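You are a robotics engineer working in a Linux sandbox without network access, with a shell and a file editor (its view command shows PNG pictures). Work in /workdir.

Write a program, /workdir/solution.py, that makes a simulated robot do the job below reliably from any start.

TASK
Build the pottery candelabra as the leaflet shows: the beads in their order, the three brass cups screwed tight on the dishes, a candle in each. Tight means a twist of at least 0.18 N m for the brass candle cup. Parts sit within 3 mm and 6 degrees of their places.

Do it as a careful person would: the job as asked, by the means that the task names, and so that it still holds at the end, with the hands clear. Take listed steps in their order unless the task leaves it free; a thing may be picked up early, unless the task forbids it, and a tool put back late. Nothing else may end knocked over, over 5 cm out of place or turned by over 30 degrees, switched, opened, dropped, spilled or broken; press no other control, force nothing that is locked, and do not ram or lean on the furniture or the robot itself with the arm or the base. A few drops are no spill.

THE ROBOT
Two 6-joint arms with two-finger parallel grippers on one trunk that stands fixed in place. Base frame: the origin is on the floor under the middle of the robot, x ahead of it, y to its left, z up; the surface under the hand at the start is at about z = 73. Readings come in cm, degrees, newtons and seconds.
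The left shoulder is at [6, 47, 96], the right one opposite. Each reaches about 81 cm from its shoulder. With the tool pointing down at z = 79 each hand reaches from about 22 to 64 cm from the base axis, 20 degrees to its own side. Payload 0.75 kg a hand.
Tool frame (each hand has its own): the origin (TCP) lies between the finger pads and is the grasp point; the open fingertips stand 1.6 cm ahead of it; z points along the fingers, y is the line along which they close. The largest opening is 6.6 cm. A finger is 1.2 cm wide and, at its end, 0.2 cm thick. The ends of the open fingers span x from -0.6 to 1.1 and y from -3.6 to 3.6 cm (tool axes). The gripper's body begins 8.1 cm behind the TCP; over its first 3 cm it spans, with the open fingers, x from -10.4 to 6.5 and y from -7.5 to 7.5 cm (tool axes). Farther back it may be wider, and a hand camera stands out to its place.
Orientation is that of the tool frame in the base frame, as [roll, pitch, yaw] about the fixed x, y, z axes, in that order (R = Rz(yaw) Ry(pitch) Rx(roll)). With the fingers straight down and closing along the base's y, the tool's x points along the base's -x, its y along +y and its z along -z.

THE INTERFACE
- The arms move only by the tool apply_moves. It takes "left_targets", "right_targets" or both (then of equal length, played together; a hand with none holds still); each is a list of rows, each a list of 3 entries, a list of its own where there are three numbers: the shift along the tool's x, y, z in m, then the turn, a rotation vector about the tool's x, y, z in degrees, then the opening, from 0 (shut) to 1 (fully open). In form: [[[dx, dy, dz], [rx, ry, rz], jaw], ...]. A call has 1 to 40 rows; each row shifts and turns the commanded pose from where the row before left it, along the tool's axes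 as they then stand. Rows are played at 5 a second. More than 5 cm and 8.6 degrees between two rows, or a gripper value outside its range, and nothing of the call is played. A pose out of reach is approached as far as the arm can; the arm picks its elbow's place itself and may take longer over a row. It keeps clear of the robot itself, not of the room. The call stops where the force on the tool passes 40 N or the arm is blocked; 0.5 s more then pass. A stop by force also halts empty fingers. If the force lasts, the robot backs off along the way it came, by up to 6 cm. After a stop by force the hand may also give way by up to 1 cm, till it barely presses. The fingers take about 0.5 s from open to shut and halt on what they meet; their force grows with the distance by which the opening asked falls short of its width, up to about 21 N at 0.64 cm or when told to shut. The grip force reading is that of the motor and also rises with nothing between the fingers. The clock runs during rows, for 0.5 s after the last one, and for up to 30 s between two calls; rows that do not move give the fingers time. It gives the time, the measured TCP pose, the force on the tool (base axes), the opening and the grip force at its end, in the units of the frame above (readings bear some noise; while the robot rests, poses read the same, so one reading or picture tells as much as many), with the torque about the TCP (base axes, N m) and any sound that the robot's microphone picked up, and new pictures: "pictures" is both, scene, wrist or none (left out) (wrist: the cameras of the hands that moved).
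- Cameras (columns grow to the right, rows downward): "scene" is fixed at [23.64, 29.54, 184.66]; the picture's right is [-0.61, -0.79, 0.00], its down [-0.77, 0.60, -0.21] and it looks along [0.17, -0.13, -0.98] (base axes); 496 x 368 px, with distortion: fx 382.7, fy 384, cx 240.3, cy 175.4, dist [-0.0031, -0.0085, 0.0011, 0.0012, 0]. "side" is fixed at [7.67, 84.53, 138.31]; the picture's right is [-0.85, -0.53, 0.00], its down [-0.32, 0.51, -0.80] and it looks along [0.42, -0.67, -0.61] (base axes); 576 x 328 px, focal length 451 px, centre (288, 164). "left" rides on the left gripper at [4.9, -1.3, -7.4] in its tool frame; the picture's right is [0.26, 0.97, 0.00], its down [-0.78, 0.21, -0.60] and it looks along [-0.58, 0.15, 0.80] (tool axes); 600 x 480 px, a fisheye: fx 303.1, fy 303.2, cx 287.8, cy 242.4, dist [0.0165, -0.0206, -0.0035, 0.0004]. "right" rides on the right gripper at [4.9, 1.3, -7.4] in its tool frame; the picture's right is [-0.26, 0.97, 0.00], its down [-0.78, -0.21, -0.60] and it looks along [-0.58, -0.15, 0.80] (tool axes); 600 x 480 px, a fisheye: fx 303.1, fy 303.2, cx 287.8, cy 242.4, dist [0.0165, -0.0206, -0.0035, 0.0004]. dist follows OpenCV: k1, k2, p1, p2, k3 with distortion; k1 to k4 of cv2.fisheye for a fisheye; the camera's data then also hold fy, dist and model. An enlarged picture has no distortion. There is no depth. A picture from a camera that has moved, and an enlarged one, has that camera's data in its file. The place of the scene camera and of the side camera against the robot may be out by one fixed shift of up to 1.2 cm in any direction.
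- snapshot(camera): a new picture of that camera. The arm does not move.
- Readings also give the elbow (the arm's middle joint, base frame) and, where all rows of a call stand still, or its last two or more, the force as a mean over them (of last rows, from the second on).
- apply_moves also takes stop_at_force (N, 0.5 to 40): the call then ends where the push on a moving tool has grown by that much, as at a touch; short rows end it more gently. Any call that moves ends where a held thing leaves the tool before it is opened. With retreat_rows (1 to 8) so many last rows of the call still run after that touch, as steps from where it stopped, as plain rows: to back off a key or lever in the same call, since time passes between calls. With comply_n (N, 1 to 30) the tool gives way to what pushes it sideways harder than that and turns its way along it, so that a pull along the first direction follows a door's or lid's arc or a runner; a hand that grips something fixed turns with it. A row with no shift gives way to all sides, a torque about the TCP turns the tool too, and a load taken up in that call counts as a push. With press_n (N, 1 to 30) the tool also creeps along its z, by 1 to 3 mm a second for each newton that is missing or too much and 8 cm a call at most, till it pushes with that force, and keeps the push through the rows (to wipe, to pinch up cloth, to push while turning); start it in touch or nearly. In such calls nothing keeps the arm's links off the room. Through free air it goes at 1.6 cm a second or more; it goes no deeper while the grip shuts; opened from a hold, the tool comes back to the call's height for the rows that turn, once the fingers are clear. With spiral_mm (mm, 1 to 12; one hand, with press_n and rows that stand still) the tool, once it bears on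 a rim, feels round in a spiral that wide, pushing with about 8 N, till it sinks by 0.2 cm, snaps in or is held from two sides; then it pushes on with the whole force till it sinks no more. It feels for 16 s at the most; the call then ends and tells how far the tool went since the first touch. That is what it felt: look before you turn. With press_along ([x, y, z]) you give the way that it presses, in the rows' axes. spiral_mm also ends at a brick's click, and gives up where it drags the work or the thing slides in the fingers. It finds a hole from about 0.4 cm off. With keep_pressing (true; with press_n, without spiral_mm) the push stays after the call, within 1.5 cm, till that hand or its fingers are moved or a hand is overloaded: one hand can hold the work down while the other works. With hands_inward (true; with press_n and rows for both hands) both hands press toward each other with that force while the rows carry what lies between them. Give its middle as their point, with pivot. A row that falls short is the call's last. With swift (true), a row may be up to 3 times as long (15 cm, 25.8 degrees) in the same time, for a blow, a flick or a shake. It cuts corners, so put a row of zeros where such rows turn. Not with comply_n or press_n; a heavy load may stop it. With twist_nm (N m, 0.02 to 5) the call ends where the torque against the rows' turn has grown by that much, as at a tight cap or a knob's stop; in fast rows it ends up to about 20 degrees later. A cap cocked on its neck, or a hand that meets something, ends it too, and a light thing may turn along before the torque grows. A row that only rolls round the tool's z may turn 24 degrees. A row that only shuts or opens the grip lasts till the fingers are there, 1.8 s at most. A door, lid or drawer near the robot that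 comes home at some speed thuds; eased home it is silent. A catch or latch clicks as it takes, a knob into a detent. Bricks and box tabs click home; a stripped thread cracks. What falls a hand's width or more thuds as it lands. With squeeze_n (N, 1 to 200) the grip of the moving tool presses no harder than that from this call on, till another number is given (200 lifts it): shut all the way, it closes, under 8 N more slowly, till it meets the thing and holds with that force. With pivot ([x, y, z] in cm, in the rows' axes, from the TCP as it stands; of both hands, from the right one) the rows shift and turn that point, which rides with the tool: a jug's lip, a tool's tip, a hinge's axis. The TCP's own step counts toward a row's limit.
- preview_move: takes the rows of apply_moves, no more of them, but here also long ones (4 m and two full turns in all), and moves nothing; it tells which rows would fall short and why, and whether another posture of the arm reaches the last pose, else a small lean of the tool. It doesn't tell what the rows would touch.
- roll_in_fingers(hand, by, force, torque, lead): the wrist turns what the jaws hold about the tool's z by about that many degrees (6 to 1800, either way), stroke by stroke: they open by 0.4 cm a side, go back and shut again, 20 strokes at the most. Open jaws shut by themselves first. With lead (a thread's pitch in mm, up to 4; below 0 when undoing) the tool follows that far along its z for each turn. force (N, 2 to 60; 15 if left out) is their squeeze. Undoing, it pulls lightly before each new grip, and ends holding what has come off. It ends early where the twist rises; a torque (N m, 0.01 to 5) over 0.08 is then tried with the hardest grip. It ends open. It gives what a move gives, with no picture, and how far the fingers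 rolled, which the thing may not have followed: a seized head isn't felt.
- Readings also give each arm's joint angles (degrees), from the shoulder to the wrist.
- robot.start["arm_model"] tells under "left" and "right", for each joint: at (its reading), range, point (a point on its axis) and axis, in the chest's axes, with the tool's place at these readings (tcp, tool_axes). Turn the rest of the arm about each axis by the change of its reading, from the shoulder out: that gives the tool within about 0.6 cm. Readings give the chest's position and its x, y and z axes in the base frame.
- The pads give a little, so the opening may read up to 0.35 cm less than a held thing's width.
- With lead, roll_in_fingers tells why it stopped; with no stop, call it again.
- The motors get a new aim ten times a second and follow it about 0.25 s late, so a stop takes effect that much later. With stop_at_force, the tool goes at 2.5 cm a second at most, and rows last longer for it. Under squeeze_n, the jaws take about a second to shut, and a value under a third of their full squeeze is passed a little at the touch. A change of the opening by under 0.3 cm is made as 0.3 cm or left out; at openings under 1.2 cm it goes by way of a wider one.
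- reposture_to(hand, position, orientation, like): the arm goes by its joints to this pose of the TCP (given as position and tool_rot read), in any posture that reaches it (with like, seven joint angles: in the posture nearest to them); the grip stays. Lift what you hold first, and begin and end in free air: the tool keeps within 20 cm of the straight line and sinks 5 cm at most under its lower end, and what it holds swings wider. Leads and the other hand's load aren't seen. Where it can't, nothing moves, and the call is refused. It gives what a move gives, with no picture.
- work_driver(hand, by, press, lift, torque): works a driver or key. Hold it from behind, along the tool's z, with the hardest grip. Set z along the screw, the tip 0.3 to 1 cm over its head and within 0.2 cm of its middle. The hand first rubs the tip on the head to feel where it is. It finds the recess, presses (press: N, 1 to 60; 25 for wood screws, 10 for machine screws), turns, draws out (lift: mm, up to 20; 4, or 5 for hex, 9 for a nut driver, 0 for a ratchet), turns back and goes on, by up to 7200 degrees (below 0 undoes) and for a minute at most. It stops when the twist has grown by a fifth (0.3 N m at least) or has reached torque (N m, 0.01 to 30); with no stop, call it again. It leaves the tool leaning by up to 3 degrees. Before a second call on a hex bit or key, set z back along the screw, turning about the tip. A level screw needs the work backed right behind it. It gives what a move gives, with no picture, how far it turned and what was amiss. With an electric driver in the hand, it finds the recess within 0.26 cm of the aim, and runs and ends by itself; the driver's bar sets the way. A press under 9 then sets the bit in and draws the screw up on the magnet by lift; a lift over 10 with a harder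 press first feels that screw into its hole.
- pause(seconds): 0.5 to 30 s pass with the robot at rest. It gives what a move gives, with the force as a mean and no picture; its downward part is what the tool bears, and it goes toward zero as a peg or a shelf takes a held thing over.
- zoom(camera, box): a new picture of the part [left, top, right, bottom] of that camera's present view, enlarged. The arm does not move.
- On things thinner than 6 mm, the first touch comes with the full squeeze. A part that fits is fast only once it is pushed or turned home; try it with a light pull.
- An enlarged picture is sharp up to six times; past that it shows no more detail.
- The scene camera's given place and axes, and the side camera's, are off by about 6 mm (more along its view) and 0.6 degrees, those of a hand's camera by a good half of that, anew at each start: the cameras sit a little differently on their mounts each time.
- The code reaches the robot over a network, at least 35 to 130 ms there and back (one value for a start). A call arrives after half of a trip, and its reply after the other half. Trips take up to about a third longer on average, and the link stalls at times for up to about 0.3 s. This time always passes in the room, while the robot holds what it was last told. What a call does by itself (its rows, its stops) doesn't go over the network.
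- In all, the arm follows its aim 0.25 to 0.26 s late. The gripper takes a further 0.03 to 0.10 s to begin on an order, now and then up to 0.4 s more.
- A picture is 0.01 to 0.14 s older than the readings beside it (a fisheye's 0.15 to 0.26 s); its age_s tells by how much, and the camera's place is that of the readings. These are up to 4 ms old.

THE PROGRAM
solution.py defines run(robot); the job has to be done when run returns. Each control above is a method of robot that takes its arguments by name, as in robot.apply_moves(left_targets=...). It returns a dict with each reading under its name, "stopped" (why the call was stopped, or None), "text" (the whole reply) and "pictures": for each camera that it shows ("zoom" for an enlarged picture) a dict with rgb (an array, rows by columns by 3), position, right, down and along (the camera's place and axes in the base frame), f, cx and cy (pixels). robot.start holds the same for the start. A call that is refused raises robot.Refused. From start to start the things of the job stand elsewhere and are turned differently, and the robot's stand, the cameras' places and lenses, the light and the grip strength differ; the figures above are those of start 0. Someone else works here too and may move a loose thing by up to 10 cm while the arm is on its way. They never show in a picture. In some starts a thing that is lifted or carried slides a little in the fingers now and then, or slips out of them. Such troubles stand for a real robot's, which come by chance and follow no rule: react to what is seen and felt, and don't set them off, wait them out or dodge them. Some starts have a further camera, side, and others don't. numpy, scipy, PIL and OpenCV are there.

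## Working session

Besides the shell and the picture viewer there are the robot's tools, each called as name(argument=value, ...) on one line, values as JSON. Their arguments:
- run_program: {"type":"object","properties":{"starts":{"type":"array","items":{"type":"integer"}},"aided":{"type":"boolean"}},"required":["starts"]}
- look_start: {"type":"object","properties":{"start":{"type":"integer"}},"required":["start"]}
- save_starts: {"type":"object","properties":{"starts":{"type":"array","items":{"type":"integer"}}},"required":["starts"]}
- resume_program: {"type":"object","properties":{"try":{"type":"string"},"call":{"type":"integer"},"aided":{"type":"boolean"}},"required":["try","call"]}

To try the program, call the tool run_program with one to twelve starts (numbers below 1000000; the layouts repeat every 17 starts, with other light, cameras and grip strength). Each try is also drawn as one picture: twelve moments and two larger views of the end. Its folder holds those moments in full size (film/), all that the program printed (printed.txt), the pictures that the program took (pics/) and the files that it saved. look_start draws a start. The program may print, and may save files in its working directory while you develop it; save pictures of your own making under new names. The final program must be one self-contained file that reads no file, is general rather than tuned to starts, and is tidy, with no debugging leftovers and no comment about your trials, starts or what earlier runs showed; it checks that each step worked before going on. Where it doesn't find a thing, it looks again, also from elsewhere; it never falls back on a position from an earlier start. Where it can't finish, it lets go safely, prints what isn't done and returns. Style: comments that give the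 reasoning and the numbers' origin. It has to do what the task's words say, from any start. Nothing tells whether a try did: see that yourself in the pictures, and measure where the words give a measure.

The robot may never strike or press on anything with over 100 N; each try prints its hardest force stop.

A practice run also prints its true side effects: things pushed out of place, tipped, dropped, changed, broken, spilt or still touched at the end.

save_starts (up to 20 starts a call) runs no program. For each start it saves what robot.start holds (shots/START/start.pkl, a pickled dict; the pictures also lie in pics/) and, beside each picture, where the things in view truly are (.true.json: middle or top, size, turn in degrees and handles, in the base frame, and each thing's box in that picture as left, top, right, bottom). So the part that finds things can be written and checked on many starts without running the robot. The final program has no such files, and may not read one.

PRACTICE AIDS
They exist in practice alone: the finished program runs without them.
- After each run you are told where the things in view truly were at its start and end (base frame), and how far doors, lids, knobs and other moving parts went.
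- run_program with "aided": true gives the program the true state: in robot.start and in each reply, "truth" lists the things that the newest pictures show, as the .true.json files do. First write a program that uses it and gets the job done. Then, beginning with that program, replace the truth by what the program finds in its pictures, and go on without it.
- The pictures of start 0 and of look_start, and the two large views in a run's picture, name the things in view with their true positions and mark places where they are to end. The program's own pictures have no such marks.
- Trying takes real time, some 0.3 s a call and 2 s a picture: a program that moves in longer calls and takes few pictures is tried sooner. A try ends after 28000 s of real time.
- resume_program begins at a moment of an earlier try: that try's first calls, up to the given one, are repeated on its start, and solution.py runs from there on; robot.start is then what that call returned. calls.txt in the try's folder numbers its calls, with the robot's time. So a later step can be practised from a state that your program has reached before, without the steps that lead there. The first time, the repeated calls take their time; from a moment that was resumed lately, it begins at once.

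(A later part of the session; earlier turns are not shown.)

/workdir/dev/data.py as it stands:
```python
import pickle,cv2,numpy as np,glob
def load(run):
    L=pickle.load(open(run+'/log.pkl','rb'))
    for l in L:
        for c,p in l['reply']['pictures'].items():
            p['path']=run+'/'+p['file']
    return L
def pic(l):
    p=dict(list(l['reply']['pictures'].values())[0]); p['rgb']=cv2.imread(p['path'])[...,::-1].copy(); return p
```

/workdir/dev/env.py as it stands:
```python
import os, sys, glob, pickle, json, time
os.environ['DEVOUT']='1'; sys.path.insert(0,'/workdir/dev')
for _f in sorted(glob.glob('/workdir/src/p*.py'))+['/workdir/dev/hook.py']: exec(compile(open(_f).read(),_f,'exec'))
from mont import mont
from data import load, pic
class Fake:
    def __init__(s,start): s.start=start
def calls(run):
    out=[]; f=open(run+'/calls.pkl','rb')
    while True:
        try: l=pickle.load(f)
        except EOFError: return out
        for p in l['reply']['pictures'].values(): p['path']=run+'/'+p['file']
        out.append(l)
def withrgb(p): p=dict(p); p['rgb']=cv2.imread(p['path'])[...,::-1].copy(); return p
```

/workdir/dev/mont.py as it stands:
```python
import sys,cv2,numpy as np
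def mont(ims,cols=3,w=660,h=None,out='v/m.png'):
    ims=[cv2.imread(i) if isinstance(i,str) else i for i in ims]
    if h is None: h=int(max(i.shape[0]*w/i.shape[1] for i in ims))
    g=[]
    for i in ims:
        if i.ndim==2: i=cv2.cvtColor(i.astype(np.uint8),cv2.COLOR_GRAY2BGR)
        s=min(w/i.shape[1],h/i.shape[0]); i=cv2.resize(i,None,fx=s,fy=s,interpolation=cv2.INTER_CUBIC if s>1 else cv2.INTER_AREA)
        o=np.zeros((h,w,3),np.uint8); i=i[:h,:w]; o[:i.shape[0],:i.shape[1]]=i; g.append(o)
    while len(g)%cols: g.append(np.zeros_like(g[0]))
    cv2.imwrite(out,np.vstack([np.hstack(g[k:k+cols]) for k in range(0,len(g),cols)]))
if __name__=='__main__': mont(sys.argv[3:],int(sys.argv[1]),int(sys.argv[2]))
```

View /workdir/v/m.png

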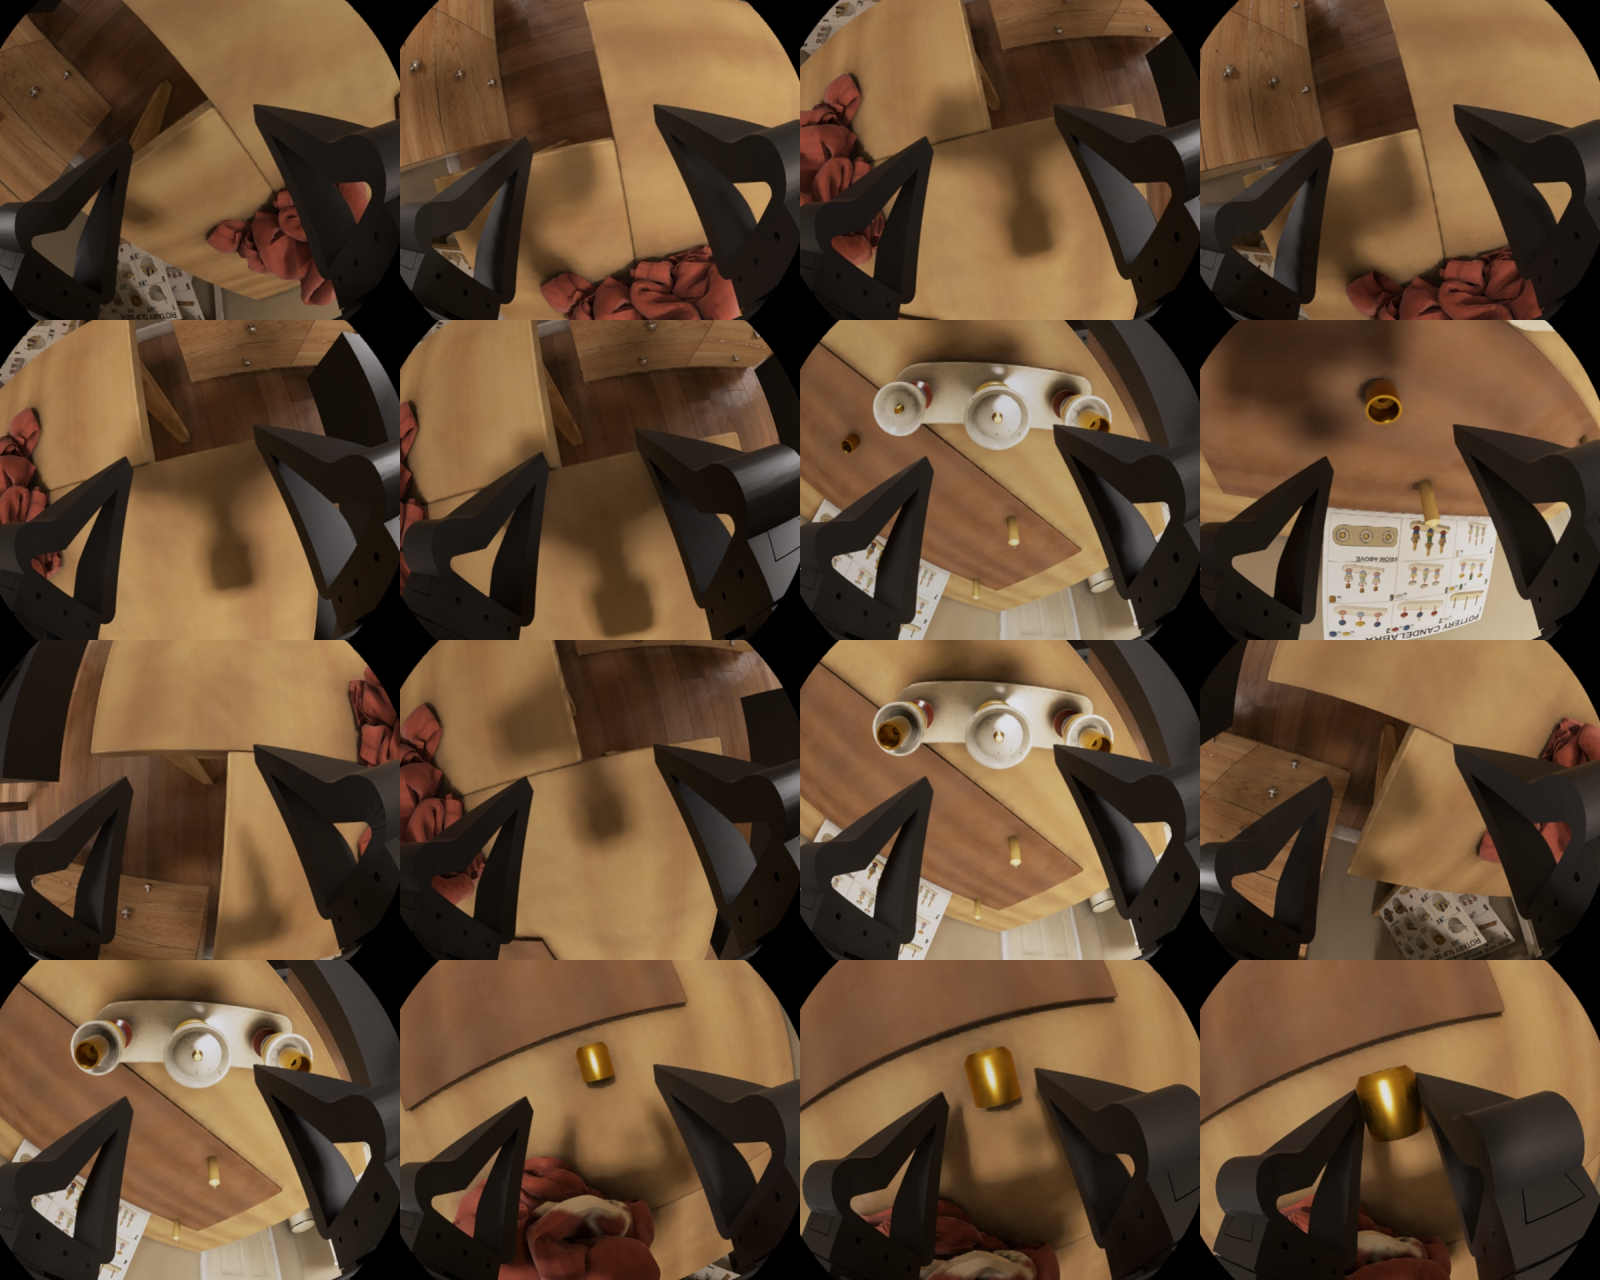

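```bash
cd /workdir && grep -n "^class \|^def " solution.py; sed -n '/^class Survey/,/^class Room/p' solution.py
```

```text
14:class Trouble(Exception):
20:def unit(v):
25:def norm(v):
29:def angle(a, b):
33:def turn(vector):
38:def turn_vector(R):
44:def about(axis, degrees):
55:def frame(z):
62:def swing(a, b):
67:def across(v, axis):
77:def silhouette(cloud, eye, axis=None):
84:def resample(loop, step):
95:class Convex:
108:class Turned:
151:def bead(radii, heights, rings=()):
163:def candle(foot):
199:def plate():
210:def rod(length):
216:def alone(shape):
230:def fingers(opening, sections=FINGER):
241:class View:
305:def contour(model, eye, step):
323:def nearest_edges(view, pixels, normals, reach):
343:def belief(shift, tilt, R=np.eye(3)):
350:class Fit:
403:def search(view, model, p, R, radius, count=2, step=0.25):
432:def best(fits):
451:def leaning(bearing, lean):
456:class Arm:
747:class Base:
877:def tints(rgb):
882:def cell(point):
887:def oblong(length, width, yaw=0.0):
896:def mean_over(image, kernel, hole=None):
902:class Thing:
909:def overhead_tiles(robot):
921:class Survey:
1100:def outside(sideways, upward):
1106:def off_plate(points):
1111:class Room:
1248:def gripped(kind, lean, stretched=False):
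1258:def open_for(kind, room):
1263:def resting_height(shape, axis):
1268:class Plan:
1280:def cheapest(plans):
1284:class Planner:
1515:def rests(kind, tilts, step):
1523:class Job:
2100:def run(robot):
class Survey:
    """A map of the table from views that were taken at one place, sorted by colour.

    `regions` are the maps of the mat, the cloth and the leaflet, where they are known already.
    """

    def __init__(self, tiles, regions=None):
        self.tiles, self.eye = tiles, tiles[0].eye
        cells = np.moveaxis(np.indices(MAP_SIZE), 0, -1)
        plane = np.dstack([MAP_CORNER - cells / MAP_SCALE, np.full(MAP_SIZE, MAP_HEIGHT)])
        colour, total = np.zeros(MAP_SIZE + (3,), np.float32), np.zeros(MAP_SIZE, np.float32)
        steep = angle(self.eye - plane, UP) < 60           # a flatter view smears the parts
        for tile in tiles:
            pixels = tile.project(plane).astype(np.float32)
            inside = np.minimum(pixels, np.array(tile.mask.shape[::-1]) - 1 - pixels).min(-1)
            weight = np.clip(inside, 0, 40) * tile.shows(pixels) * steep
            colour += cv2.remap(tile.smooth, pixels, None, cv2.INTER_LINEAR) * weight[..., None]
            total += weight
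        colour /= np.maximum(total, 1e-6)[..., None]
        tint = tints(colour)
        sample = tint[MIDDLE][total[MIDDLE] > 0][::9]
        if regions:
            on_mat = regions[0][MIDDLE][total[MIDDLE] > 0][::9] > 0
        else:
            on_mat = sample[:, 2] < np.percentile(sample[:, 2], [25, 80]).mean()
        if on_mat.all() or not on_mat.any():
            raise Trouble('the mat and the table do not both show')
        for _ in range(1 if regions else 5):
            grounds = np.array([np.median(sample[part], axis=0) for part in (on_mat, ~on_mat)])
            on_mat = norm((sample[:, None] - grounds) * [1, 1, 0.25]).argmin(1) == 0
        tint -= grounds.mean(0)
        odds = {name: np.exp(-0.5 * (((tint - mean) / spread) ** 2).sum(-1)) / np.prod(spread)
                for name, (mean, spread) in COLOURS.items()}
        total = sum(odds.values()) + 0.02
        self.share = {name: (odd / total).astype(np.float32) for name, odd in odds.items()}
        self.ground = self.share['mat'] + self.share['table']
        self.regions = regions or self.find_regions(tint[..., 2] < -0.05)
        self.mat, self.cloth, self.leaflet = self.regions

    def find_regions(self, dark):
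        def large(share, width):
            """Where a colour fills patches at least this wide."""
            patch = (mean_over(share, oblong(1.5, 1.5)) > 0.5).astype(np.uint8)
            patch = cv2.morphologyEx(patch, cv2.MORPH_CLOSE, oblong(1.5, 1.5))
            return cv2.morphologyEx(patch, cv2.MORPH_OPEN, oblong(width, width))
        cloth = large(self.share['cloth'] + self.share['diamond'], 5.5)
        far = np.arange(MAP_SIZE[0])[:, None] < cell([68, 0])[0]       # beyond the work
        leaflet = large((1 - self.ground) * far, 9)
        leaflet &= mean_over(self.share['dish'], oblong(12, 12)) > 0.15
        # The mat is the dark patch in the middle; parts on it may have bitten off corners.
        dark = (cv2.blur(self.share['mat'] * dark, (3, 3)) > 0.5).astype(np.uint8)
        _, patches = cv2.connectedComponents(cv2.morphologyEx(dark, cv2.MORPH_OPEN, oblong(2, 2)))
        middle = patches[MIDDLE]
        cells = np.argwhere(patches == np.bincount(middle[middle > 0], minlength=2).argmax())
        mat = np.zeros(MAP_SIZE, np.uint8)
        if len(cells):
            corners = cv2.boxPoints(cv2.minAreaRect(cells[:, ::-1].astype(np.float32)))
            cv2.fillPoly(mat, [np.round(corners).astype(np.int32)], 1)
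        return mat, cloth, leaflet

    def place(self, row_column, height):
        """The point at this height that shows at a cell of the map."""
        seen = np.r_[MAP_CORNER - np.array(row_column) / MAP_SCALE, MAP_HEIGHT]
        return self.eye + (seen - self.eye) * (height - self.eye[2]) / (MAP_HEIGHT - self.eye[2])

    def shown_at(self, points):
        """The cells of the map at which points show."""
        rays = points - self.eye
        return cell(self.eye + rays * (MAP_HEIGHT - self.eye[2]) / rays[..., 2:])

    def floor(self, row_column):
        row, column = np.clip(np.round(row_column).astype(int), 0, np.array(MAP_SIZE) - 1)
        return MAT if self.mat[row, column] else TABLE

    def find_base(self):
        """How well the plate shows, and its pose but for which end is which."""
        pale = cv2.resize(self.share['dish'] * (1 - self.leaflet), None, fx=0.5, fy=0.5,
                          interpolation=cv2.INTER_AREA)
        found = []
        for yaw in range(0, 180, 3):
            inner, outer = oblong(14.2, 4.4, yaw), oblong(16.2, 6.4, yaw)   # at half scale
            match = mean_over(pale, inner) - mean_over(pale, outer, inner)
            found.append((match.max(), yaw, np.unravel_index(match.argmax(), match.shape)))
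        score, yaw, where = max(found)
        where, along = 2 * np.array(where) + 0.5, about(2, yaw)[:, 0]
        floors = [self.floor(where + MAP_SCALE * x * along[:2]) for x in (-12, 0, 12)]
        height = (np.mean(floors) + floors[1]) / 2 + PLATE_THICKNESS
        return score, self.place(where, height), about(2, yaw)

    def patch(self, model, p, R):
        """The cells of the map that a model covers."""
        covered = np.zeros(MAP_SIZE, np.uint8)
        for shape, offset in model:
            cells = self.shown_at((shape.cloud + offset) @ R.T + p)[:, ::-1]
            hull = cv2.convexHull(np.round(8 * cells).astype(np.int32))
            cv2.fillPoly(covered, [hull], 1, shift=3)
        return covered

    def hints(self, free):
        """Patches of a part's colour and size with bare ground round them: (kind, cells)."""
        for kind, shape in SHAPES.items():
            share = self.share[kind] + (kind == 'diamond') * self.share['cloth']
            core, reach = 1.7 * shape.radius, 2 * max(shape.radius, shape.half) + 0.6
            ring = oblong(reach + 2, reach + 2), oblong(reach, reach)
            match = ((mean_over(share * free, oblong(core, core)) - mean_over(share, *ring))
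                     * np.clip(2 * mean_over(self.ground, *ring), 0, 1))
            cells = np.argwhere((share + self.share['other']) * free > 0.3)
            while match.max() > 0.2:
                where = np.unravel_index(match.argmax(), MAP_SIZE)
                centre = int(where[1]), int(where[0])
                cv2.circle(match, centre, int(0.6 * reach * MAP_SCALE), 0, -1)
                for _ in range(3):
                    blob = cells[norm(cells - where) < 0.5 * reach * MAP_SCALE]
                    where = blob.mean(0) if len(blob) else where
                if len(blob) > 20:
                    yield kind, blob

    def try_as(self, kind, blob, lying):
        """The thing that a patch shows if it is of this kind, scored by outline and colour."""
        shape, where = SHAPES[kind], blob.mean(0)
        p = self.place(where, self.floor(where) + (shape.radius if lying else shape.half))
        tile = min(self.tiles, key=lambda t: np.abs(t.project(p) / t.mask.shape[::-1] - 0.5).max())
        if lying:
            along = np.r_[np.linalg.eigh(np.cov(blob.T))[1][:, 1], 0]
            starts = [(p, frame(along @ about(2, yaw))) for yaw in (-35, 0, 35, 145, 180, 215)]
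        else:
            starts = [(q, np.eye(3)) for q in search(tile, alone(shape), p, np.eye(3), 14)]
        fit = best(Fit(tile, alone(shape), start, belief([0.7, 0.7, 0.2], [4, 4, 15]),
                       (5, 3, 2, 1.5, 1.5)) for start in starts)
        patch = self.patch(alone(shape), fit.p, fit.R)
        inside, border = patch > 0, cv2.dilate(patch, oblong(1.4, 1.4)) > patch
        if not inside.any():
            return Thing(kind, p, np.eye(3), 0), inside
        contrast = self.ground[border].mean() - self.ground[inside].mean()
        score = 0.35 * fit.score + 0.4 * contrast + 0.25 * self.share[kind][inside].mean()
        return Thing(kind, fit.p, fit.R if lying else np.eye(3), score), inside

    def count_as_ground(self, model, p, R):
        """Make the pale plate part of the ground, so that a coloured part shows on it."""
        plate = cv2.dilate(self.patch(model, p, R), oblong(1.4, 1.4))
        for name in ('dish', 'candle', 'other'):
            self.ground += self.share[name] * plate
            self.share[name] *= 1 - plate

    def find_things(self, model, p, R):
        """All that may be loose parts, beside the candelabra that stands at this pose."""
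        taken = cv2.dilate(self.patch(model, p, R), oblong(1.4, 1.4)) | self.leaflet | self.cloth
        taken[int(cell([16, 0])[0]):] = 1                  # the robot's own place
        # Glare and shade make the yellowish parts look alike, so each is tried as all of them.
        alike, guesses = ('disc', 'dish', 'cup', 'candle'), []
        for hint, blob in self.hints(1 - taken):
            for kind in alike if hint in alike else (hint,):
                guesses += [self.try_as(kind, blob, lying)
                            for lying in range(1 + (kind in ('barrel', 'cup', 'candle')))]
        things = []
        for thing, inside in sorted(guesses, key=lambda guess: -guess[0].score):
            if thing.score > 0.4 and taken[inside].mean() < 0.35:
                things.append(thing)
                taken |= inside
        return things


# ------------------------------------------------------------------------------ keeping clear

# Balls (x, y, z, radius) that fill a finger, with y counted from half the opening, and the rest
# of the hand: its rail, the camera in use, the second camera on the far side, and the wrist.
FINGER_BALLS = np.array([(x, y, z, r) for *xs, y, z, r in (
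    (0.05, 0.55, 0.15, 1.4, 0.27), (-0.2, 0.65, 0.38, 0.6, 0.38), (-0.45, 0.75, 0.66, -0.5, 0.55),
    (-0.7, 0.8, 1.0, -1.7, 0.75), (-0.9, 0.9, 1.3, -3.0, 1.0), (-1.6, 1.6, 1.65, -4.6, 1.3),
    (-1.7, 1.7, 1.85, -6.2, 1.4)) for x in xs])
HAND_BALLS = np.array([(x, y, -8.7, 1.8) for x in (-1.6, 1.6) for y in (-6.2, -3.1, 0, 3.1, 6.2)]
                      + [(5.2, y, -8.6, 1.8) for y in (-1.3, 1.3)]
                      + [(-5.5, 0, -10.8, 2.2), (-9.8, 0, -11.7, 3.4)]
                      + [(0, 0, z, 3.4) for z in (-13, -16.5, -20)])
# The robot won't let a hand into its own stand: behind this x and below this z, as they read.
STAND_X, STAND_Z = 18.4, 84.6
NO_WAY = 1000.0                      # the cost of what can't be done


def outside(sideways, upward):
    """Signed distance from a body, given those from its side and from its end."""
    return (np.hypot(np.maximum(sideways, 0), np.maximum(upward, 0))
            + np.minimum(np.maximum(sideways, upward), 0))


def off_plate(points):
    """Level distance from the plate's outline, for points in the base's frame."""
    return outside(np.abs(points[..., 0]) - 12.3, np.abs(points[..., 1]) - PLATE_HALF_WIDTH + 2) - 2


class Room:
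```

```bash
cd /workdir && cat dev/t48.py | head -60; cat runs/036_start6812/pics/487_zoom.json; sed -n 1770,1812p solution.py
```

```text
exec(open('/workdir/dev/env.py').read())
import sys
D='runs/030_start4107/pics/'
start=pickle.load(open('shots/4107/start.pkl','rb'))
rob=Fake(start); job=Job(rob)
def P(name):
    j=json.load(open(D+name+'.json')); j['rgb']=cv2.imread(D+name+'.png')[...,::-1].copy(); return j
cam0={a.side:(a.eye.copy(),a.axes.copy()) for a in job.arms}
def at(arm,pc,opening):
    eye,axes=cam0[arm.side]
    A=np.array([pc[k] for k in ('right','down','along')])
    U,_,V=np.linalg.svd(A.T@axes); R=U@V
    p=np.array(pc['position'])-R@eye
    arm.read=arm.inverse(p,R); arm.opening=opening
right=job.arms[1]
pc=P('012_right'); at(right,pc,6.6); right.find_camera([pc,start['pictures']['right']])
base=Base(job.arms,np.array([30.1,-3.9,75.2]),about(2,60)); job.base=base
for n in ('053','055','057'):
    pass
print([ (n) for n in range(1)])
pickle.dump((right.eye,right.axes),open('/tmp/cam4107.pkl','wb'))
ims=[]
def sight(n,stacks,opening=6.6,held=None):
    base.stacks=[list(s) for s in stacks]
    pc=P(n+'_right'); at(right,pc,opening); v=right.view(pc)
    if held:
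        h=gripped(*held); p,R=right.pose; v.cover(alone(h.shape),p+R@h.p,R@h.R,grow=20)
    print(n,end=' '); base.sight(right,v); ims.append(overlay(v,base.fit))
def top(n,stacks,index,opening=3.7):
    base.stacks=[list(s) for s in stacks]
    pc=P(n+'_right'); at(right,pc,opening); right.reply={'pictures':{'right':pc}}
    print(n,end=' ')
    v0=right.view(pc)
    fit,h,ax=job.look_at_top(right,index); ims.append(overlay(v0,base.fit,fit))
    base.loosen([0.1, 0.1, 0.02, 0.1, 0.1, 2.0])
sight('053',[[],[],[]]); sight('065',[[],[],[]],4.1,('diamond',45)); sight('067',[[],[],[]],4.1,('diamond',45))
top('079',[['diamond'],[],[]],0,5.4)
O=['diamond','ball','disc','dish'];M=['ball','disc','barrel','dish']
base.loosen([.5,.5,.05,.5,.5,2])
sight('370',[O,M,O],2.6,('cup',0)); sight('371',[O,M,O],2.6,('cup',0)); base.loosen([0.3, 0.3, 0.03, 0.2, 0.2, 1.5])
for n in ('383','390','400','413'): top(n,[O+['cup'],M,O],0)
base.loosen([.5,.5,.05,.5,.5,2])
C=O+['cup']
sight('503',[C,M,C],2.6,('cup',0)); sight('505',[C,M,C],2.6,('cup',0)); base.loosen([0.3, 0.3, 0.03, 0.2, 0.2, 1.5])
for n in ('517','528'): top(n,[C,M+['cup'],C],1)
print(base.p,turn_vector(base.R),base.R[:,2])
mont(ims[-6:],3,600)
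{"position": [2.3, 35.65, 225.96], "right": [-0.5266, -0.8501, 0.0], "down": [-0.7949, 0.4924, -0.3545], "along": [0.3013, -0.1866, -0.9351], "f": 1398.5, "cx": 664.7, "cy": 485.7, "age_s": 0.091}                unseen = [thing for thing in things if thing.score < 1]
                if not unseen:
                    raise Trouble('no hand can get at one' if things else 'none is to be seen')
                self.locate(unseen[0], self.look_from(self.plan.viewpoint(unseen[0].p, 0)).view())
                continue
            arm, thing = plan.arm, plan.thing
            if looked and looked.arm is arm and norm(turn_vector(plan.R @ looked.R.T)) < 25:
                break
            if not self.use(arm):
                arm.jaw = 1.0
                self.bring_to_look(plan)
                self.plan.failures.append(thing.p)
                error = self.locate(thing, arm.view()) * UP
                self.plan.failures.pop()
                looked, things = plan, [thing]
        else:
            raise Trouble('no grip on it will do')
        self.plan.failures.append(thing.p)
        # A second look from just short of the grip takes out the arm's error at this posture.
        arm.jaw = open_for(thing.kind, 1.0) / FULL_OPENING
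        arm.move(plan.p + error - 2.5 * plan.R[:, 2], plan.R, picture=True)
        view = arm.view()
        fit = Fit(view, alone(thing.shape), (thing.p + error, thing.R), belief(0.3, 3), step=0.1)
        if fit.score < 0.45:
            raise Trouble(f'the {thing.kind} is no longer where it was')
        thing.p, thing.R = fit.p, fit.R
        arm.move(thing.p - arm.pose[1] @ (plan.held.p + 1.9 * UP), pace=1)
        for short in (1.0, 0.0):
            axis = arm.pose[1][:, 2]
            arm.settle(plan.held.p, thing.p, axis, 0.2)
            arm.steer(plan.held.p, thing.p, axis, arm.miss(plan.held.p, thing.p) @ axis - short,
                      free=short > 0)
        p, R = arm.pose
        if norm(arm.miss(plan.held.p, thing.p)) > 0.8:
            raise Trouble(f'the hand does not get to the {thing.kind}')
        self.close_on(arm, 2 * thing.shape.radius, thing.kind)
        self.room.things.remove(thing)
        upside_down = plan.held.R[:, 2] @ R.T @ thing.R[:, 2] < 0
        arm.held = Thing(thing.kind, R.T @ (thing.p - p),
                         R.T @ thing.R @ about(0, 180 * upside_down), 1.0)
        arm.move(p + 4 * UP, picture=True)
        self.look_in_hand(arm)
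        self.plan.failures.pop()
```

```bash
cd /workdir && cat dev/env.py | head -70; sed -n '/^class Room/,/^def gripped/p' solution.py; sed -n '/^MAP_CORNER\|^# ---.* survey/,/^class Survey/p' solution.py | head -80
```

```text
import os, sys, glob, pickle, json, time
os.environ['DEVOUT']='1'; sys.path.insert(0,'/workdir/dev')
for _f in sorted(glob.glob('/workdir/src/p*.py'))+['/workdir/dev/hook.py']: exec(compile(open(_f).read(),_f,'exec'))
from mont import mont
from data import load, pic
class Fake:
    def __init__(s,start): s.start=start
def calls(run):
    out=[]; f=open(run+'/calls.pkl','rb')
    while True:
        try: l=pickle.load(f)
        except EOFError: return out
        for p in l['reply']['pictures'].values(): p['path']=run+'/'+p['file']
        out.append(l)
def withrgb(p): p=dict(p); p['rgb']=cv2.imread(p['path'])[...,::-1].copy(); return p
class Room:
    """Everything that stands on the table, for working out how close a hand comes to it."""

    def __init__(self, survey, things, base):
        self.things, self.base = things, base
        self.shift = np.zeros(3)     # where the arms find things, less where the survey saw them

        def distances(region):
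            away, within = (cv2.distanceTransform(part.astype(np.uint8), cv2.DIST_L2, 5)
                            for part in (region == 0, region > 0))
            return np.clip(away - within, -500, 500) / MAP_SCALE
        self.regions = survey.regions
        self.maps = np.dstack([distances(region) for region in self.regions])

    def slide(self, offset):
        """Move all that the survey saw, once a hand has seen how far off it is."""
        self.shift = self.shift + offset * [1, 1, 0]
        for thing in self.things:
            thing.p = thing.p + offset * [1, 1, 0]

    def level_gaps(self, points):
        """Level distances from the mat, the cloth and the leaflet; below 0 inside."""
        cells = np.clip(np.round(cell(points - self.shift)).astype(int), 0, np.array(MAP_SIZE) - 1)
        return np.moveaxis(self.maps[cells[..., 0], cells[..., 1]], -1, 0)

    def floor(self, points):
        return np.where(self.level_gaps(points)[0] < 0, MAT, TABLE)

    def gaps(self, points, radii, without=()):
        """The gaps between balls and each obstacle, along a new last axis."""
        mat, cloth, leaflet = self.level_gaps(points)
        height, base = points[..., 2] - TABLE, self.base
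        gaps = [np.minimum(height, outside(mat, height - (MAT - TABLE))),
                outside(cloth, height - np.clip(4 - cloth, 4, 10)) + 1,   # a soft heap, 10 cm high
                leaflet + 0.2 * np.maximum(height - 2, 0)]                # it leans back
        # A loose candle falls over at a touch, so it gets a centimetre more, which is also how
        # far the fingers come in as they close.
        bodies = [(t.p, t.R[:, 2], t.shape, 1.0 * (t.kind == 'candle'))
                  for t in self.things if t not in without]
        if base not in without:
            local = (points - base.p) @ base.R
            gaps.append(outside(off_plate(local), local[..., 2]))
            bodies += [(base.p + base.R @ offset, base.R[:, 2], shape, 0.0)
                       for shape, offset in base.model()[1:]]
        low, high = points.reshape(-1, 3).min(0) - 12, points.reshape(-1, 3).max(0) + 12
        for centre, axis, shape, margin in bodies:
            if (low < centre).all() and (centre < high).all():
                relative = points - centre
                along = relative @ axis
                beside = np.sqrt(np.maximum((relative ** 2).sum(-1) - along ** 2, 0))
                gaps.append(outside(beside - shape.radius, np.abs(along) - shape.half) - margin)
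        return np.stack(gaps, -1) - np.asarray(radii)[..., None]

    @staticmethod
    def arm_balls(arm, q, opening, held=None):
        """The middles and radii of balls that fill the fingers, the hand and the forearm."""
        _, joints, p, R = arm.links(q)
        finger = FINGER_BALLS + [0, opening / 2, 0, 0]
        balls = [finger, finger * [1, -1, 1, 1], HAND_BALLS]
        if held:
            reach = max(held.shape.half - 0.6 * held.shape.radius, 0)
            balls.append([np.r_[held.p + k * reach * held.R[:, 2], 1.15 * held.shape.radius]
                          for k in (-1, 0, 1)])
        balls = np.vstack(balls)
        forearm = [joints[..., 4, :] * (1 - k) + joints[..., 2, :] * k for k in (0.15, 0.3, 0.5)]
        points = np.concatenate([p[..., None, :] + balls[:, :3] @ np.swapaxes(R, -1, -2),
                                 np.stack(forearm, -2)], -2)
        return points, np.r_[balls[:, 3], [3.3] * 3]

    def stand_gap(self, arm, q, held=None):
        points, radii = self.arm_balls(arm, q - arm.zero, FULL_OPENING, held)
        return (outside(points[..., 0] - STAND_X, points[..., 2] - STAND_Z) - radii).min(-1)

    def arm_gaps(self, arm, q, opening, without=(), held=None):
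        """The least gap between the arm and each obstacle, for each set of joint angles."""
        gaps = self.gaps(*self.arm_balls(arm, q, opening, held), without)
        gaps[..., :2 * len(FINGER_BALLS), 0] += 0.6        # the fingertips may brush the floor
        return np.concatenate([gaps.min(-2), self.stand_gap(arm, q, held)[..., None]], -1)

    def cost(self, arm, p, R, opening, stations, without=()):
        """How awkward it is to work at each of these poses.

        The hand also has to pass `stations`: (cm back along the tool, cm up) from the pose.
        """
        back, up = np.array(stations, float).T[..., None]
        points = p[..., None, :] - back * R[..., None, :, 2] + up * UP
        axes = np.broadcast_to(R[..., None, :, :], points.shape + (3,))
        spare = arm.spare(points, axes).min(-1)
        able = (spare > 0) & (R[..., 2, 2] < -0.2)
        cost = np.full(spare.shape, NO_WAY)
        if able.any():
            q = arm.inverse(points[able], axes[able])
            gaps = self.arm_gaps(arm, q, opening, without).min(1)
            cost[able] = (np.square(np.maximum(1.5 - gaps, 0)).sum(-1)
                          + 40 * np.maximum(0.2 - gaps, 0).sum(-1)
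                          + 0.7 * np.square(np.maximum(2 - spare[able], 0))
                          + np.square(q[:, 0, 3] / 90) + np.square(q[:, 0, 5] / 150)
                          + NO_WAY * (gaps.min(-1) < -0.3))
        return cost

    def route(self, arm, p, R):
        """A joint path to a pose: up, across at the lowest height that is clear, and down."""
        def raised(point, axes, height):
            point = np.r_[point[:2], max(height, point[2])]
            while norm(point - HAND * axes[:, 2] - arm.shoulder) > LONGEST + 0.5:
                point = point + 0.3 * unit((arm.shoulder - point) * [1, 1, 0])
            return point, axes
        for height in np.arange(min(arm.pose[0][2], p[2]), 108, 2):
            first, last = raised(*arm.pose, height), raised(p, R, height)
            over = np.linspace(arm.inverse(*first), arm.inverse(*last), 40)
            opening = max(arm.opening, arm.jaw * FULL_OPENING)
            if self.arm_gaps(arm, over, opening, held=arm.held).min() > 2.2:
                break
        return np.vstack([arm.line(arm.pose, first), over, arm.line(last, (p, R))])


# ------------------------------------------------------------------------------------- planning

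# Where a part is gripped: the tool's x and z at which its middle sits, and how far up its own
# axis the grip is moved.  Flat parts sit near the fingertips, which then stay off the floor; a
# cup sits on the tool's axis, round which it is turned; a candle's foot stays free for the cup.
GRIPS = {'diamond': (0.3, 0.9, 0), 'ball': (0.3, 0.9, 0), 'barrel': (0.3, 0.9, 0),
         'disc': (0.3, 1.2, 0), 'dish': (0.3, 1.1, 0.25), 'cup': (0.05, 1.1, 0),
         'candle': (0.3, 1.1, 1.8)}
BEADS = ('diamond', 'ball', 'barrel', 'disc')          # these may go on either way up
LEANS = np.r_[0:50:5, 50:66:2, 70, 75:180:15]    # angles between the fingers and a part's axis
# The tilts at which a part can be let go on the table, each with its cost: a squat part rocks
# upright from 20 degrees (a cup tips at 40), a long one may also be laid on its side, and a dish
# that is stood on its rim falls onto its foot.
SET_DOWN = ({kind: ((0, 0), (20, 6)) for kind in SHAPES}
            | {'cup': ((0, 0), (20, 6), (90, 20)), 'dish': ((0, 0), (20, 6), (70, 20))}
            | {kind: ((0, 0), (90, 20)) for kind in ('barrel', 'candle')})
LOOK = (5, 3)                        # a hand looks at its work from so far back and so far up
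HOVER = 3.0                          # a part is first held this high over its rod
UPRIGHT_REACH = 53.5                 # from a shoulder, fingers down; 56.7 with nothing to spare


def gripped(kind, lean, stretched=False):
MAP_CORNER, MAP_SCALE, MAP_SIZE = np.array([92.0, 80.0]), 5, (420, 800)    # 5 cells to the cm
MAP_HEIGHT = 75.0                    # the pictures are laid onto this plane, that of most parts
MIDDLE = np.s_[110:335, 175:575]     # x 25 to 70, y -35 to 45: mostly dark mat or light table

# Colours as log(red/green), log(green/blue) and log(green), less those of the ground (the mean
# of mat and table), which takes out the light and the camera's cast: mean and spread.
COLOURS = {
    'mat': ((0.05, -0.03, -0.3), (0.04, 0.05, 0.25)),
    'table': ((-0.04, 0.03, 0.15), (0.035, 0.035, 0.2)),
    'ball': ((-0.48, -0.68, -0.15), (0.15, 0.18, 0.4)),
    'barrel': ((-0.53, 0.0, 0.1), (0.13, 0.12, 0.35)),
    'diamond': ((0.5, -0.05, -0.4), (0.17, 0.13, 0.35)),
    'disc': ((-0.08, 0.6, 0.44), (0.08, 0.2, 0.17)),
    'dish': ((-0.23, -0.24, 0.52), (0.05, 0.07, 0.22)),
    'cup': ((0.22, 0.95, -0.65), (0.17, 0.42, 0.5)),
    'candle': ((-0.1, 0.17, 0.36), (0.07, 0.06, 0.25)),
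    'cloth': ((0.39, -0.13, -0.5), (0.05, 0.04, 0.2)),
    'other': ((-0.2, -0.3, -0.5), (0.4, 0.4, 0.9)),
}


def tints(rgb):
    red, green, blue = np.moveaxis(np.log(rgb + np.float32(6)), -1, 0)
    return np.stack([red - green, green - blue, green], -1)


def cell(point):
    """Row and column on the map."""
    return (MAP_CORNER - np.asarray(point)[..., :2]) * MAP_SCALE


def oblong(length, width, yaw=0.0):
    """A filter kernel on the map: a round-ended bar, or a disc where it is as wide as long."""
    half = int(length / 2 * MAP_SCALE) + 1
    x, y = np.mgrid[-half:half + 1, -half:half + 1] / MAP_SCALE
    X = np.dstack([x, y]) @ about(2, yaw)[:2, :2]
    X[..., 0] = np.maximum(np.abs(X[..., 0]) - (length - width) / 2, 0)
    return (norm(X) <= width / 2).astype(np.uint8)


def mean_over(image, kernel, hole=None):
    if hole is not None:
        kernel = kernel - np.pad(hole, (len(kernel) - len(hole)) // 2)
    return cv2.filter2D(image, -1, kernel.astype(np.float32) / kernel.sum())


class Thing:
    """A loose part: its kind, its pose, and how well it showed."""

    def __init__(self, kind, p, R, score):
        self.kind, self.shape, self.p, self.R, self.score = kind, SHAPES[kind], p, R, score


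def overhead_tiles(robot):
    """The scene camera's view as nine enlarged tiles that overlap a little."""
    height, width = robot.start['pictures']['scene']['rgb'].shape[:2]
    tiles = []
    for column, row in np.ndindex(3, 3):
        box = (np.array([column, row] * 2) * 0.32 + [0, 0, 0.36, 0.36]) * ([width, height] * 2)
        picture = robot.zoom(camera='scene', box=[round(side) for side in box])['pictures']['zoom']
        tiles.append(View(picture, np.array(picture['position']),
                          np.array([picture[k] for k in ('right', 'down', 'along')])))
    return tiles


class Survey:
```

```bash
cd /workdir && sed -n '/^class Planner/,/^    def viewpoint/p' solution.py; sed -n '/^class Fit/,/^def search/p' solution.py; ls dev; ls runs | tr '\n' ' '
```

```text
class Planner:
    """Chooses hands, grips and places."""

    def __init__(self, arms):
        self.arms, self.room = arms, None
        self.failures = []           # places at which a grip has come to nothing
        self.variety = 0.0           # grows with trouble, so that a new try is made another way
        self.random = np.random.default_rng(0)

    def failures_at(self, thing):
        return sum(norm(thing.p - p) < 3 for p in self.failures)

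    def distances(self, points):
        """Level distances from each arm's shoulder, along a new first axis."""
        return np.array([norm((points - arm.shoulder)[..., :2]) for arm in self.arms])

    def pose(self, arm, held, point, axis, opening, stations, without=(), extra=None):
        """The best of all tool poses that have a held part at this point, along this axis."""
        # One of them points straight away from the shoulder, for the longest reach.
        x, y, _ = (point - arm.shoulder) * [1, 1, 0] @ frame(axis)
        R = (frame(axis) @ about(2, np.degrees(np.arctan2(y, x)) + np.arange(0, 360, 10))
             @ swing(DOWN @ held.R[:, 2], UP) @ DOWN)
        p = point - R @ held.p
        cost = self.room.cost(arm, p, R, opening, stations, without)
        cost += self.variety * self.random.random(len(cost)) + (extra(p, R) if extra else 0)
        return Plan(cost.min(), arm, held, p[cost.argmin()], R[cost.argmin()])

    def mount(self, arm, held, index):
        """How to put a held part into its place on a rod."""
        base, lean = self.room.base, angle(held.R[:, 2], -UP)
        seat = base.seat(index, held.kind)
        rise = base.mouth(index, held.kind) + HOVER + held.shape.half - seat
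        plan = self.pose(arm, held, base.p + base.R @ [ROD_X[index], 0, seat], base.R[:, 2],
                         open_for(held.kind, 0.6), [(0, 0), (0, rise), LOOK])
        if held.kind == 'cup':       # it has to run true when the last joint turns
            plan.cost += NO_WAY * (lean > 4 or norm(held.p[:2]) > 0.35)
        else:                        # from a leaning hand, the camera sees under the part
            plan.cost += (max(30 - lean, 0) / 20) ** 2
        return plan

    def mounters(self, kind, index):
        """The arms that could mount a part of this kind with a good grip."""
        held = gripped(kind, 0 if kind == 'cup' else 35)
        return [arm for arm in self.arms if self.mount(arm, held, index).possible]

    def onward(self, arm, kind, index):
        """For each lean of the grip, the cost of all that follows it.

        Where a part can't be mounted at once it is set down and taken anew: upright, for which
        the camera under the hand allows a lean of 55, or else lying and turned another way.
        """
        costs = np.full(len(LEANS), NO_WAY)
        for tilt, cost in SET_DOWN[kind]:
            costs = np.minimum(costs, np.where(np.abs(LEANS - tilt) <= 55, 15 + cost, NO_WAY))
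        if index is None:
            return costs
        if arm not in self.mounters(kind, index):          # a leaning hand reaches farther across
            costs += 10 + np.abs(LEANS - 40) / 8
        at_once = [self.mount(arm, gripped(kind, lean), index).cost for lean in LEANS]
        return np.minimum(costs, at_once)

    def grasp(self, things, index, current=None):
        """The best grip on one of these things of one kind, given the rod that it is for.

        With `current`, a plan whose hand is already there, small changes are preferred.
        """
        plans = []
        for arm in self.arms if things else ():
            kind, onward = things[0].kind, self.onward(arm, things[0].kind, index)
            stay = current and arm is current.arm
            extra = (lambda p, R: norm((R - current.R).reshape(-1, 9))) if stay else None
            for thing in things:
                axes = [thing.R[:, 2]] + [-thing.R[:, 2]] * (kind in BEADS)
                more = (30 * max(0.6 - thing.score, 0) + 4 * (current is not None and not stay)
                        + arm.parked + 8 * self.failures_at(thing))
                # The farthest go first, while the stacks that the arm passes over are low.
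                distance = self.distances(thing.p).min()
                more -= 0.8 * max(distance - 62, 0)
                for axis, (lean, later), stretched in product(axes, zip(LEANS, onward),
                                                              range(1 + (distance > 71))):
                    if later < NO_WAY / 2 and abs(angle(axis, UP) - lean) < 75:
                        plan = self.pose(arm, gripped(kind, lean, stretched), thing.p, axis,
                                         open_for(kind, 1.0), [(0, 0), (2.5, 0), LOOK, (0, 4)],
                                         [thing], extra)
                        plan.cost, plan.thing = plan.cost + later + more + 3 * stretched, thing
                        plans.append(plan)
        return cheapest(plans)

    def blocker(self, things, index):
        """A part that is worth moving aside before one of these things is gripped, if any."""
        room, everything = self.room, self.room.things
        near = sorted((other for other in everything if other not in things
                       and any(norm(other.p - thing.p) < 16 for thing in things)),
                      key=lambda other: self.distances(other.p).min())
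        costs = {(): min(self.grasp(things, index).cost, NO_WAY / 2)}
        for count in (1, 2, 3):      # several are moved only where fewer will not do
            for gone in combinations(near, count):
                room.things = [thing for thing in everything if thing not in gone]
                costs[gone] = self.grasp(things, index).cost + 8 * count
            if min(costs.values()) < NO_WAY / 2:
                break
        room.things = everything
        return next(iter(min(costs, key=costs.get)), None)

    def set_down(self, arm, index=None, shift=None):
        """Where to put the held part, to take it anew for a rod or to let the base pass."""
        room, held = self.room, arm.held
        spots = np.mgrid[27:66:3, -45:46:3, 0:1].reshape(3, -1).T.astype(float)
        spots[:, 2] = room.floor(spots)
        free = room.gaps(spots + 2 * UP, 0)[:, 1:].min(1)
        if shift is not None:
            free = np.minimum(free, self.swept(spots, shift[None])[0])
        next_arms = self.arms if index is None else self.mounters(held.kind, index) or self.arms
        away = np.array([norm((spots - each.shoulder)[:, :2]) for each in next_arms])
        size = max(held.shape.radius, held.shape.half)
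        cost = (np.maximum(np.abs(away.min(0) - 42) - 8, 0) + 0.4 * np.maximum(9 - free, 0) ** 2
                + 0.05 * norm(spots - arm.pose[0]) + 2 * (away.min(0) > 52) + 2 * (spots[:, 0] < 29)
                + NO_WAY * (free < size + 2)
                + NO_WAY * (np.abs(room.level_gaps(spots)[0]) < size + 1.5)
                + NO_WAY * (norm((spots - arm.shoulder)[:, :2]) > 72))
        plans = []
        for k in np.argsort(cost)[:100]:
            for tilt, more in SET_DOWN[held.kind]:
                for yaw in range(0, 360, 30) if tilt > 45 else (0,):
                    if cheapest(plans).cost > cost[k] + more + 2:
                        axis = (about(2, arm.bearing(spots[k]) + yaw) @ about(1, tilt))[:, 2]
                        point = spots[k] + resting_height(held.shape, axis) * UP
                        plan = self.pose(arm, held, point, axis, open_for(held.kind, 0.8),
                                         [(0, 0), (0, 4), LOOK])
                        if tilt == 90 and plan.possible:   # it must then lie right for a new grip
                            plan.cost += min(self.pose(each, gripped(held.kind, 60), point, axis, 5,
                                                       [(0, 0), LOOK]).cost for each in next_arms)
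                        plan.cost += cost[k] + more
                        plans = [cheapest(plans + [plan])]
        return cheapest(plans)

    def swept(self, points, shifts):
        """For each shift of the base, how near its plate comes to each point on the way."""
        base = self.room.base
        places = base.p + shifts[:, None, None] * np.linspace(0, 1, 12)[:, None]
        return off_plate((points[:, None] - places) @ about(2, base.yaw)).min(-1)

    def drag(self):
        """How to pull the base to where the cups can be screwed on from straight above.

        Returns the shift, the things in its way, and the grip on the middle rod.
        """
        room, base = self.room, self.room.base
        shifts = np.mgrid[-28:1, -24:25, 0:1].reshape(3, -1).T.astype(float)
        shifts = shifts[shifts[:, 0] <= -0.03 * np.abs(shifts[:, 1])]    # never up onto the mat
        rim = np.mgrid[-15:16:2, -5.4:5.5:5.4, 0:1].reshape(3, -1).T @ about(2, base.yaw).T
        rim = base.p + shifts[:, None] + rim
        on_mat = (room.floor(rim) == MAT).mean(1)
        points = np.array([thing.p for thing in room.things]).reshape(-1, 3)
        gaps = self.swept(points, shifts) - [thing.shape.radius for thing in room.things]
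        rods = base.rods() + shifts[:, None]
        nearer, farther = np.sort(self.distances(rods), 0)
        # Half on the mat it would rock on the mat's edge; near the stand a hand has no room.
        cost = (0.2 * norm(shifts) + 3 * (on_mat % 1 > 0) + 40 * on_mat * (1 - on_mat)
                + 5 * (gaps < 1.5).sum(1) + 0.5 * (gaps < 4).sum(1)
                + 0.5 * np.maximum(nearer.max(1) - UPRIGHT_REACH + 2, 0)
                + 0.5 * np.maximum(farther - 64, 0).sum(1)
                + 1.5 * np.maximum(STAND_X + 9 - rods[..., 0], 0).sum(1)
                + NO_WAY * (nearer.max(1) > UPRIGHT_REACH)
                + NO_WAY * (rods[..., 0].min(1) < min(STAND_X + 6, base.rods()[:, 0].min())))
        # To reach a far part the arm lies low over the last 32 cm, where no rod should stand.
        for point, distances in zip(points, self.distances(points).T):
            if distances.min() > 64:
                back = unit((self.arms[distances.argmin()].shoulder - point) * [1, 1, 0])
                lane = point + np.clip((rods - point) @ back, 0, 32)[..., None] * back
                cost += np.maximum(11 - norm((rods - lane)[..., :2]).min(1), 0)
        for k in np.argsort(cost)[:40]:
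            in_way = [thing for thing, gap in zip(room.things, gaps[k]) if gap < 1.5]
            plan = cheapest(self.pinch(arm, lean, shifts[k], in_way)
                            for arm in self.arms for lean in (30, 38, 46))
            if cost[k] < NO_WAY / 2 and plan.cost < 25:
                return shifts[k], in_way, plan
        return shifts[0], [], cheapest([])

    def pinch(self, arm, lean, shift, gone):
        """A grip on the middle rod, low down so that the base doesn't tip when it is pulled."""
        room, held = self.room, gripped('ball', lean)

        def on_the_way(p, R):
            return sum(room.cost(arm, p + share * shift, R, 3.0, [(0, 0), LOOK], gone + [room.base])
                       for share in (0.33, 0.67, 1)) / 2
        return self.pose(arm, held, room.base.p + 2.2 * room.base.R[:, 2], room.base.R[:, 2], 3.0,
                         [(0, 0), LOOK], gone, on_the_way)

    def overview(self, arm, lean, roll):
        """A pose near this lean and roll from which the hand's camera sees the whole base."""
        middle = self.room.base.p + 3 * UP
        more, distance = np.mgrid[0:40:2, 25:38:3].reshape(2, -1)
        R = leaning(arm.bearing(middle), lean + more) @ about(2, roll)
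        # The base then shows just clear of the fingers, 13 degrees inward from the tool's z.
        ahead = np.array([4.9, 0, -7.4]) + np.outer(distance, about(1, -13)[:, 2])
        p = middle - (R @ ahead[..., None])[..., 0]
        cost = self.room.cost(arm, p, R, FULL_OPENING, [(0, 0), (-2, 0)])
        cost += 0.3 * more + 0.5 * distance
        return Plan(cost.min(), arm, None, p[cost.argmin()], R[cost.argmin()])

    def viewpoint(self, point, turn_away):
class Fit:
    """The pose at which a model's edges lie on those of a picture.

    It starts at `start`, looks for edges within ever fewer pixels (`reaches`), and is held
    to the pose `expected` by the inverse covariance `weight`.  score is the share of the
    model's visible edge that was found, and info the inverse covariance that the picture gave.
    """

    def __init__(self, view, model, start, weight, reaches=(8, 5, 3, 2, 1.5), expected=None,
                 step=0.2):
        (p, R), (p0, R0) = start, expected or start
        self.p, self.R, self.score, self.length = p, R, 0.0, 0.0
        for reach in reaches:
            P, T = contour(model, (view.eye - p) @ R, step)
            X = P @ R.T + p
            pixels = view.project(X)
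            seen = view.shows(pixels)
            if seen.sum() < 8:
                return
            X, T, pixels = X[seen], T[seen] @ R.T, pixels[seen]
            motion = (view.project(X[:, None] + 0.01 * np.eye(3)) - pixels[:, None]) / 0.01
            normals = unit((T[:, None] @ motion)[:, 0])[:, ::-1] * [1, -1]
            misses, strength = nearest_edges(view, pixels, normals, reach)
            pull = (motion @ normals[..., None])[..., 0]
            J = np.c_[pull, np.radians(np.cross(X - p, pull))]
            back, change = np.r_[p0 - p, turn_vector(R0 @ R.T)], np.zeros(6)
            # An edge errs alike over some 2 cm of its length, by about a third of the reach.
            worth = step / 2 / (reach / 3) ** 2
            for scale in reach * np.array([1, 0.6, 0.4]):     # stray edges count less and less
                trust = strength / (1 + ((misses - J @ change) / scale) ** 2) ** 2 * worth
                self.info = (J.T * trust) @ J
                change = np.linalg.solve(self.info + weight, (J.T * trust) @ misses + weight @ back)
            p, R = p + change[:3], turn(change[3:]) @ R
        # Where the picture is burnt out to white no edge can show, which tells nothing either way.
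        self.found = np.maximum(strength * np.exp(-0.5 * (misses - J @ change) ** 2),
                                BURNT * view.burnt[tuple(pixels.round().astype(int).T[::-1])])
        self.p, self.R, self.pixels = p, R, pixels
        self.score, self.length = self.found.mean(), len(pixels) * step

    def plain_share(self):
        """The score with edges that fall together in the picture counted once, and how many
        points then count."""
        if not self.length:
            return 0.0, 0.0
        counts = 1 / np.exp(-0.5 * (norm(self.pixels[:, None] - self.pixels) / 1.5) ** 2).sum(1)
        return self.found @ counts / counts.sum(), counts.sum()

    def merit(self):
        """For comparing fits of a part that lie differently: a longer outline proves more."""
        share, count = self.plain_share()
        return share * count ** 0.25


def search(view, model, p, R, radius, count=2, step=0.25):
cal.pkl
crop.py
data.py
e1.py
e10.py
e2.py
e3.py
e4.py
e5.py
e6.py
e7.py
e8.py
e9.py
env.py
exp_common.py
final.sh
final_036.py
hook.py
lagdata.py
lib0.py
lint.py
loc.pkl
mk.sh
mont.py
mosaics.pkl
obs.pkl
refine.py
replay.py
shapefit.py
src_022
src_024
src_025
src_027
src_028
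src_030
src_035
sub.py
sv_1.pkl
sv_14.pkl
sv_16.pkl
sv_17.pkl
sv_206.pkl
sv_207.pkl
sv_212.pkl
sv_213.pkl
sv_214.pkl
sv_215.pkl
sv_216.pkl
sv_217.pkl
sv_218.pkl
sv_219.pkl
sv_22.pkl
sv_220.pkl
sv_26.pkl
sv_29.pkl
sv_30.pkl
sv_32.pkl
sv_7.pkl
sv_8.pkl
t1.py
t10.py
t11.py
t12.py
t13.py
t14.py
t15.py
t16.py
t17.py
t18.py
t19.py
t2.py
t20.py
t21.py
t22.py
t23.py
t24.py
t25.py
t26.py
t27.py
t28.py
t29.py
t3.py
t30.py
t31.py
t32.py
t32_0.pkl
t32_1.pkl
t33.py
t34.py
t35.py
t36.py
t37.py
t38.py
t4.py
t40.py
t41.py
t42.py
t43.py
t44.py
t45.py
t46.py
t47.py
t48.py
t49.py
t5.py
t50.py
t51.py
t6.py
t7.py
t8.py
t9.py
top.pkl
tw1.py
tw_p2.py
tw_plot.py
vis0.py
x1.py
x2.py
x3.py
x4.py
x5.py
x6.py
002_start0 003_start0 004_start0 005_start17 005_start22 005_start26 005_start29 005_start30 005_start32 006_start13 007_start1 007_start14 007_start16 009_start0 009_start1 010_start6 010_start9 011_start6 011_start9 012_start9 013_start26 014_start26 015_start26 016_start2 017_start2 017_start26 018_start0 018_start1 018_start17 018_start19 018_start2 018_start26 018_start3 018_start36 018_start4 018_start5 019_start2 020_start2 021_start0 021_start2 021_start26 022_start0 022_start1 022_start26 022_start3 022_start4 022_start5 022_start6 022_start7 022_start8 023_start0 024_start206 024_start207 024_start212 024_start213 024_start214 024_start215 024_start216 024_start217 024_start218 024_start219 024_start220 025_start208 025_start209 025_start210 025_start211 025_start212 025_start218 025_start222 025_start223 025_start229 025_start233 025_start235 025_start238 026_start210 026_start218 026_start229 027_start258 027_start260 027_start261 027_start262 027_start264 027_start265 027_start266 027_start267 027_start268 027_start269 027_start270 027_start271 028_start270 029_start264 029_start265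 029_start306 029_start307 029_start308 029_start309 029_start310 029_start311 029_start312 029_start313 029_start314 029_start320 030_start4097 030_start4098 030_start4099 030_start4101 030_start4105 030_start4106 030_start4107 030_start4108 030_start4109 030_start4110 030_start4112 030_start4113 032_start4098 033_start4098 034_start4098 035_start5101 035_start5102 035_start5103 035_start5104 035_start5105 035_start5106 035_start5107 035_start5110 035_start5112 035_start5114 035_start5116 035_start5127 036_start6800 036_start6801 036_start6803 036_start6804 036_start6808 036_start6809 036_start6810 036_start6811 036_start6812 036_start6813 036_start6814 036_start6815 
```

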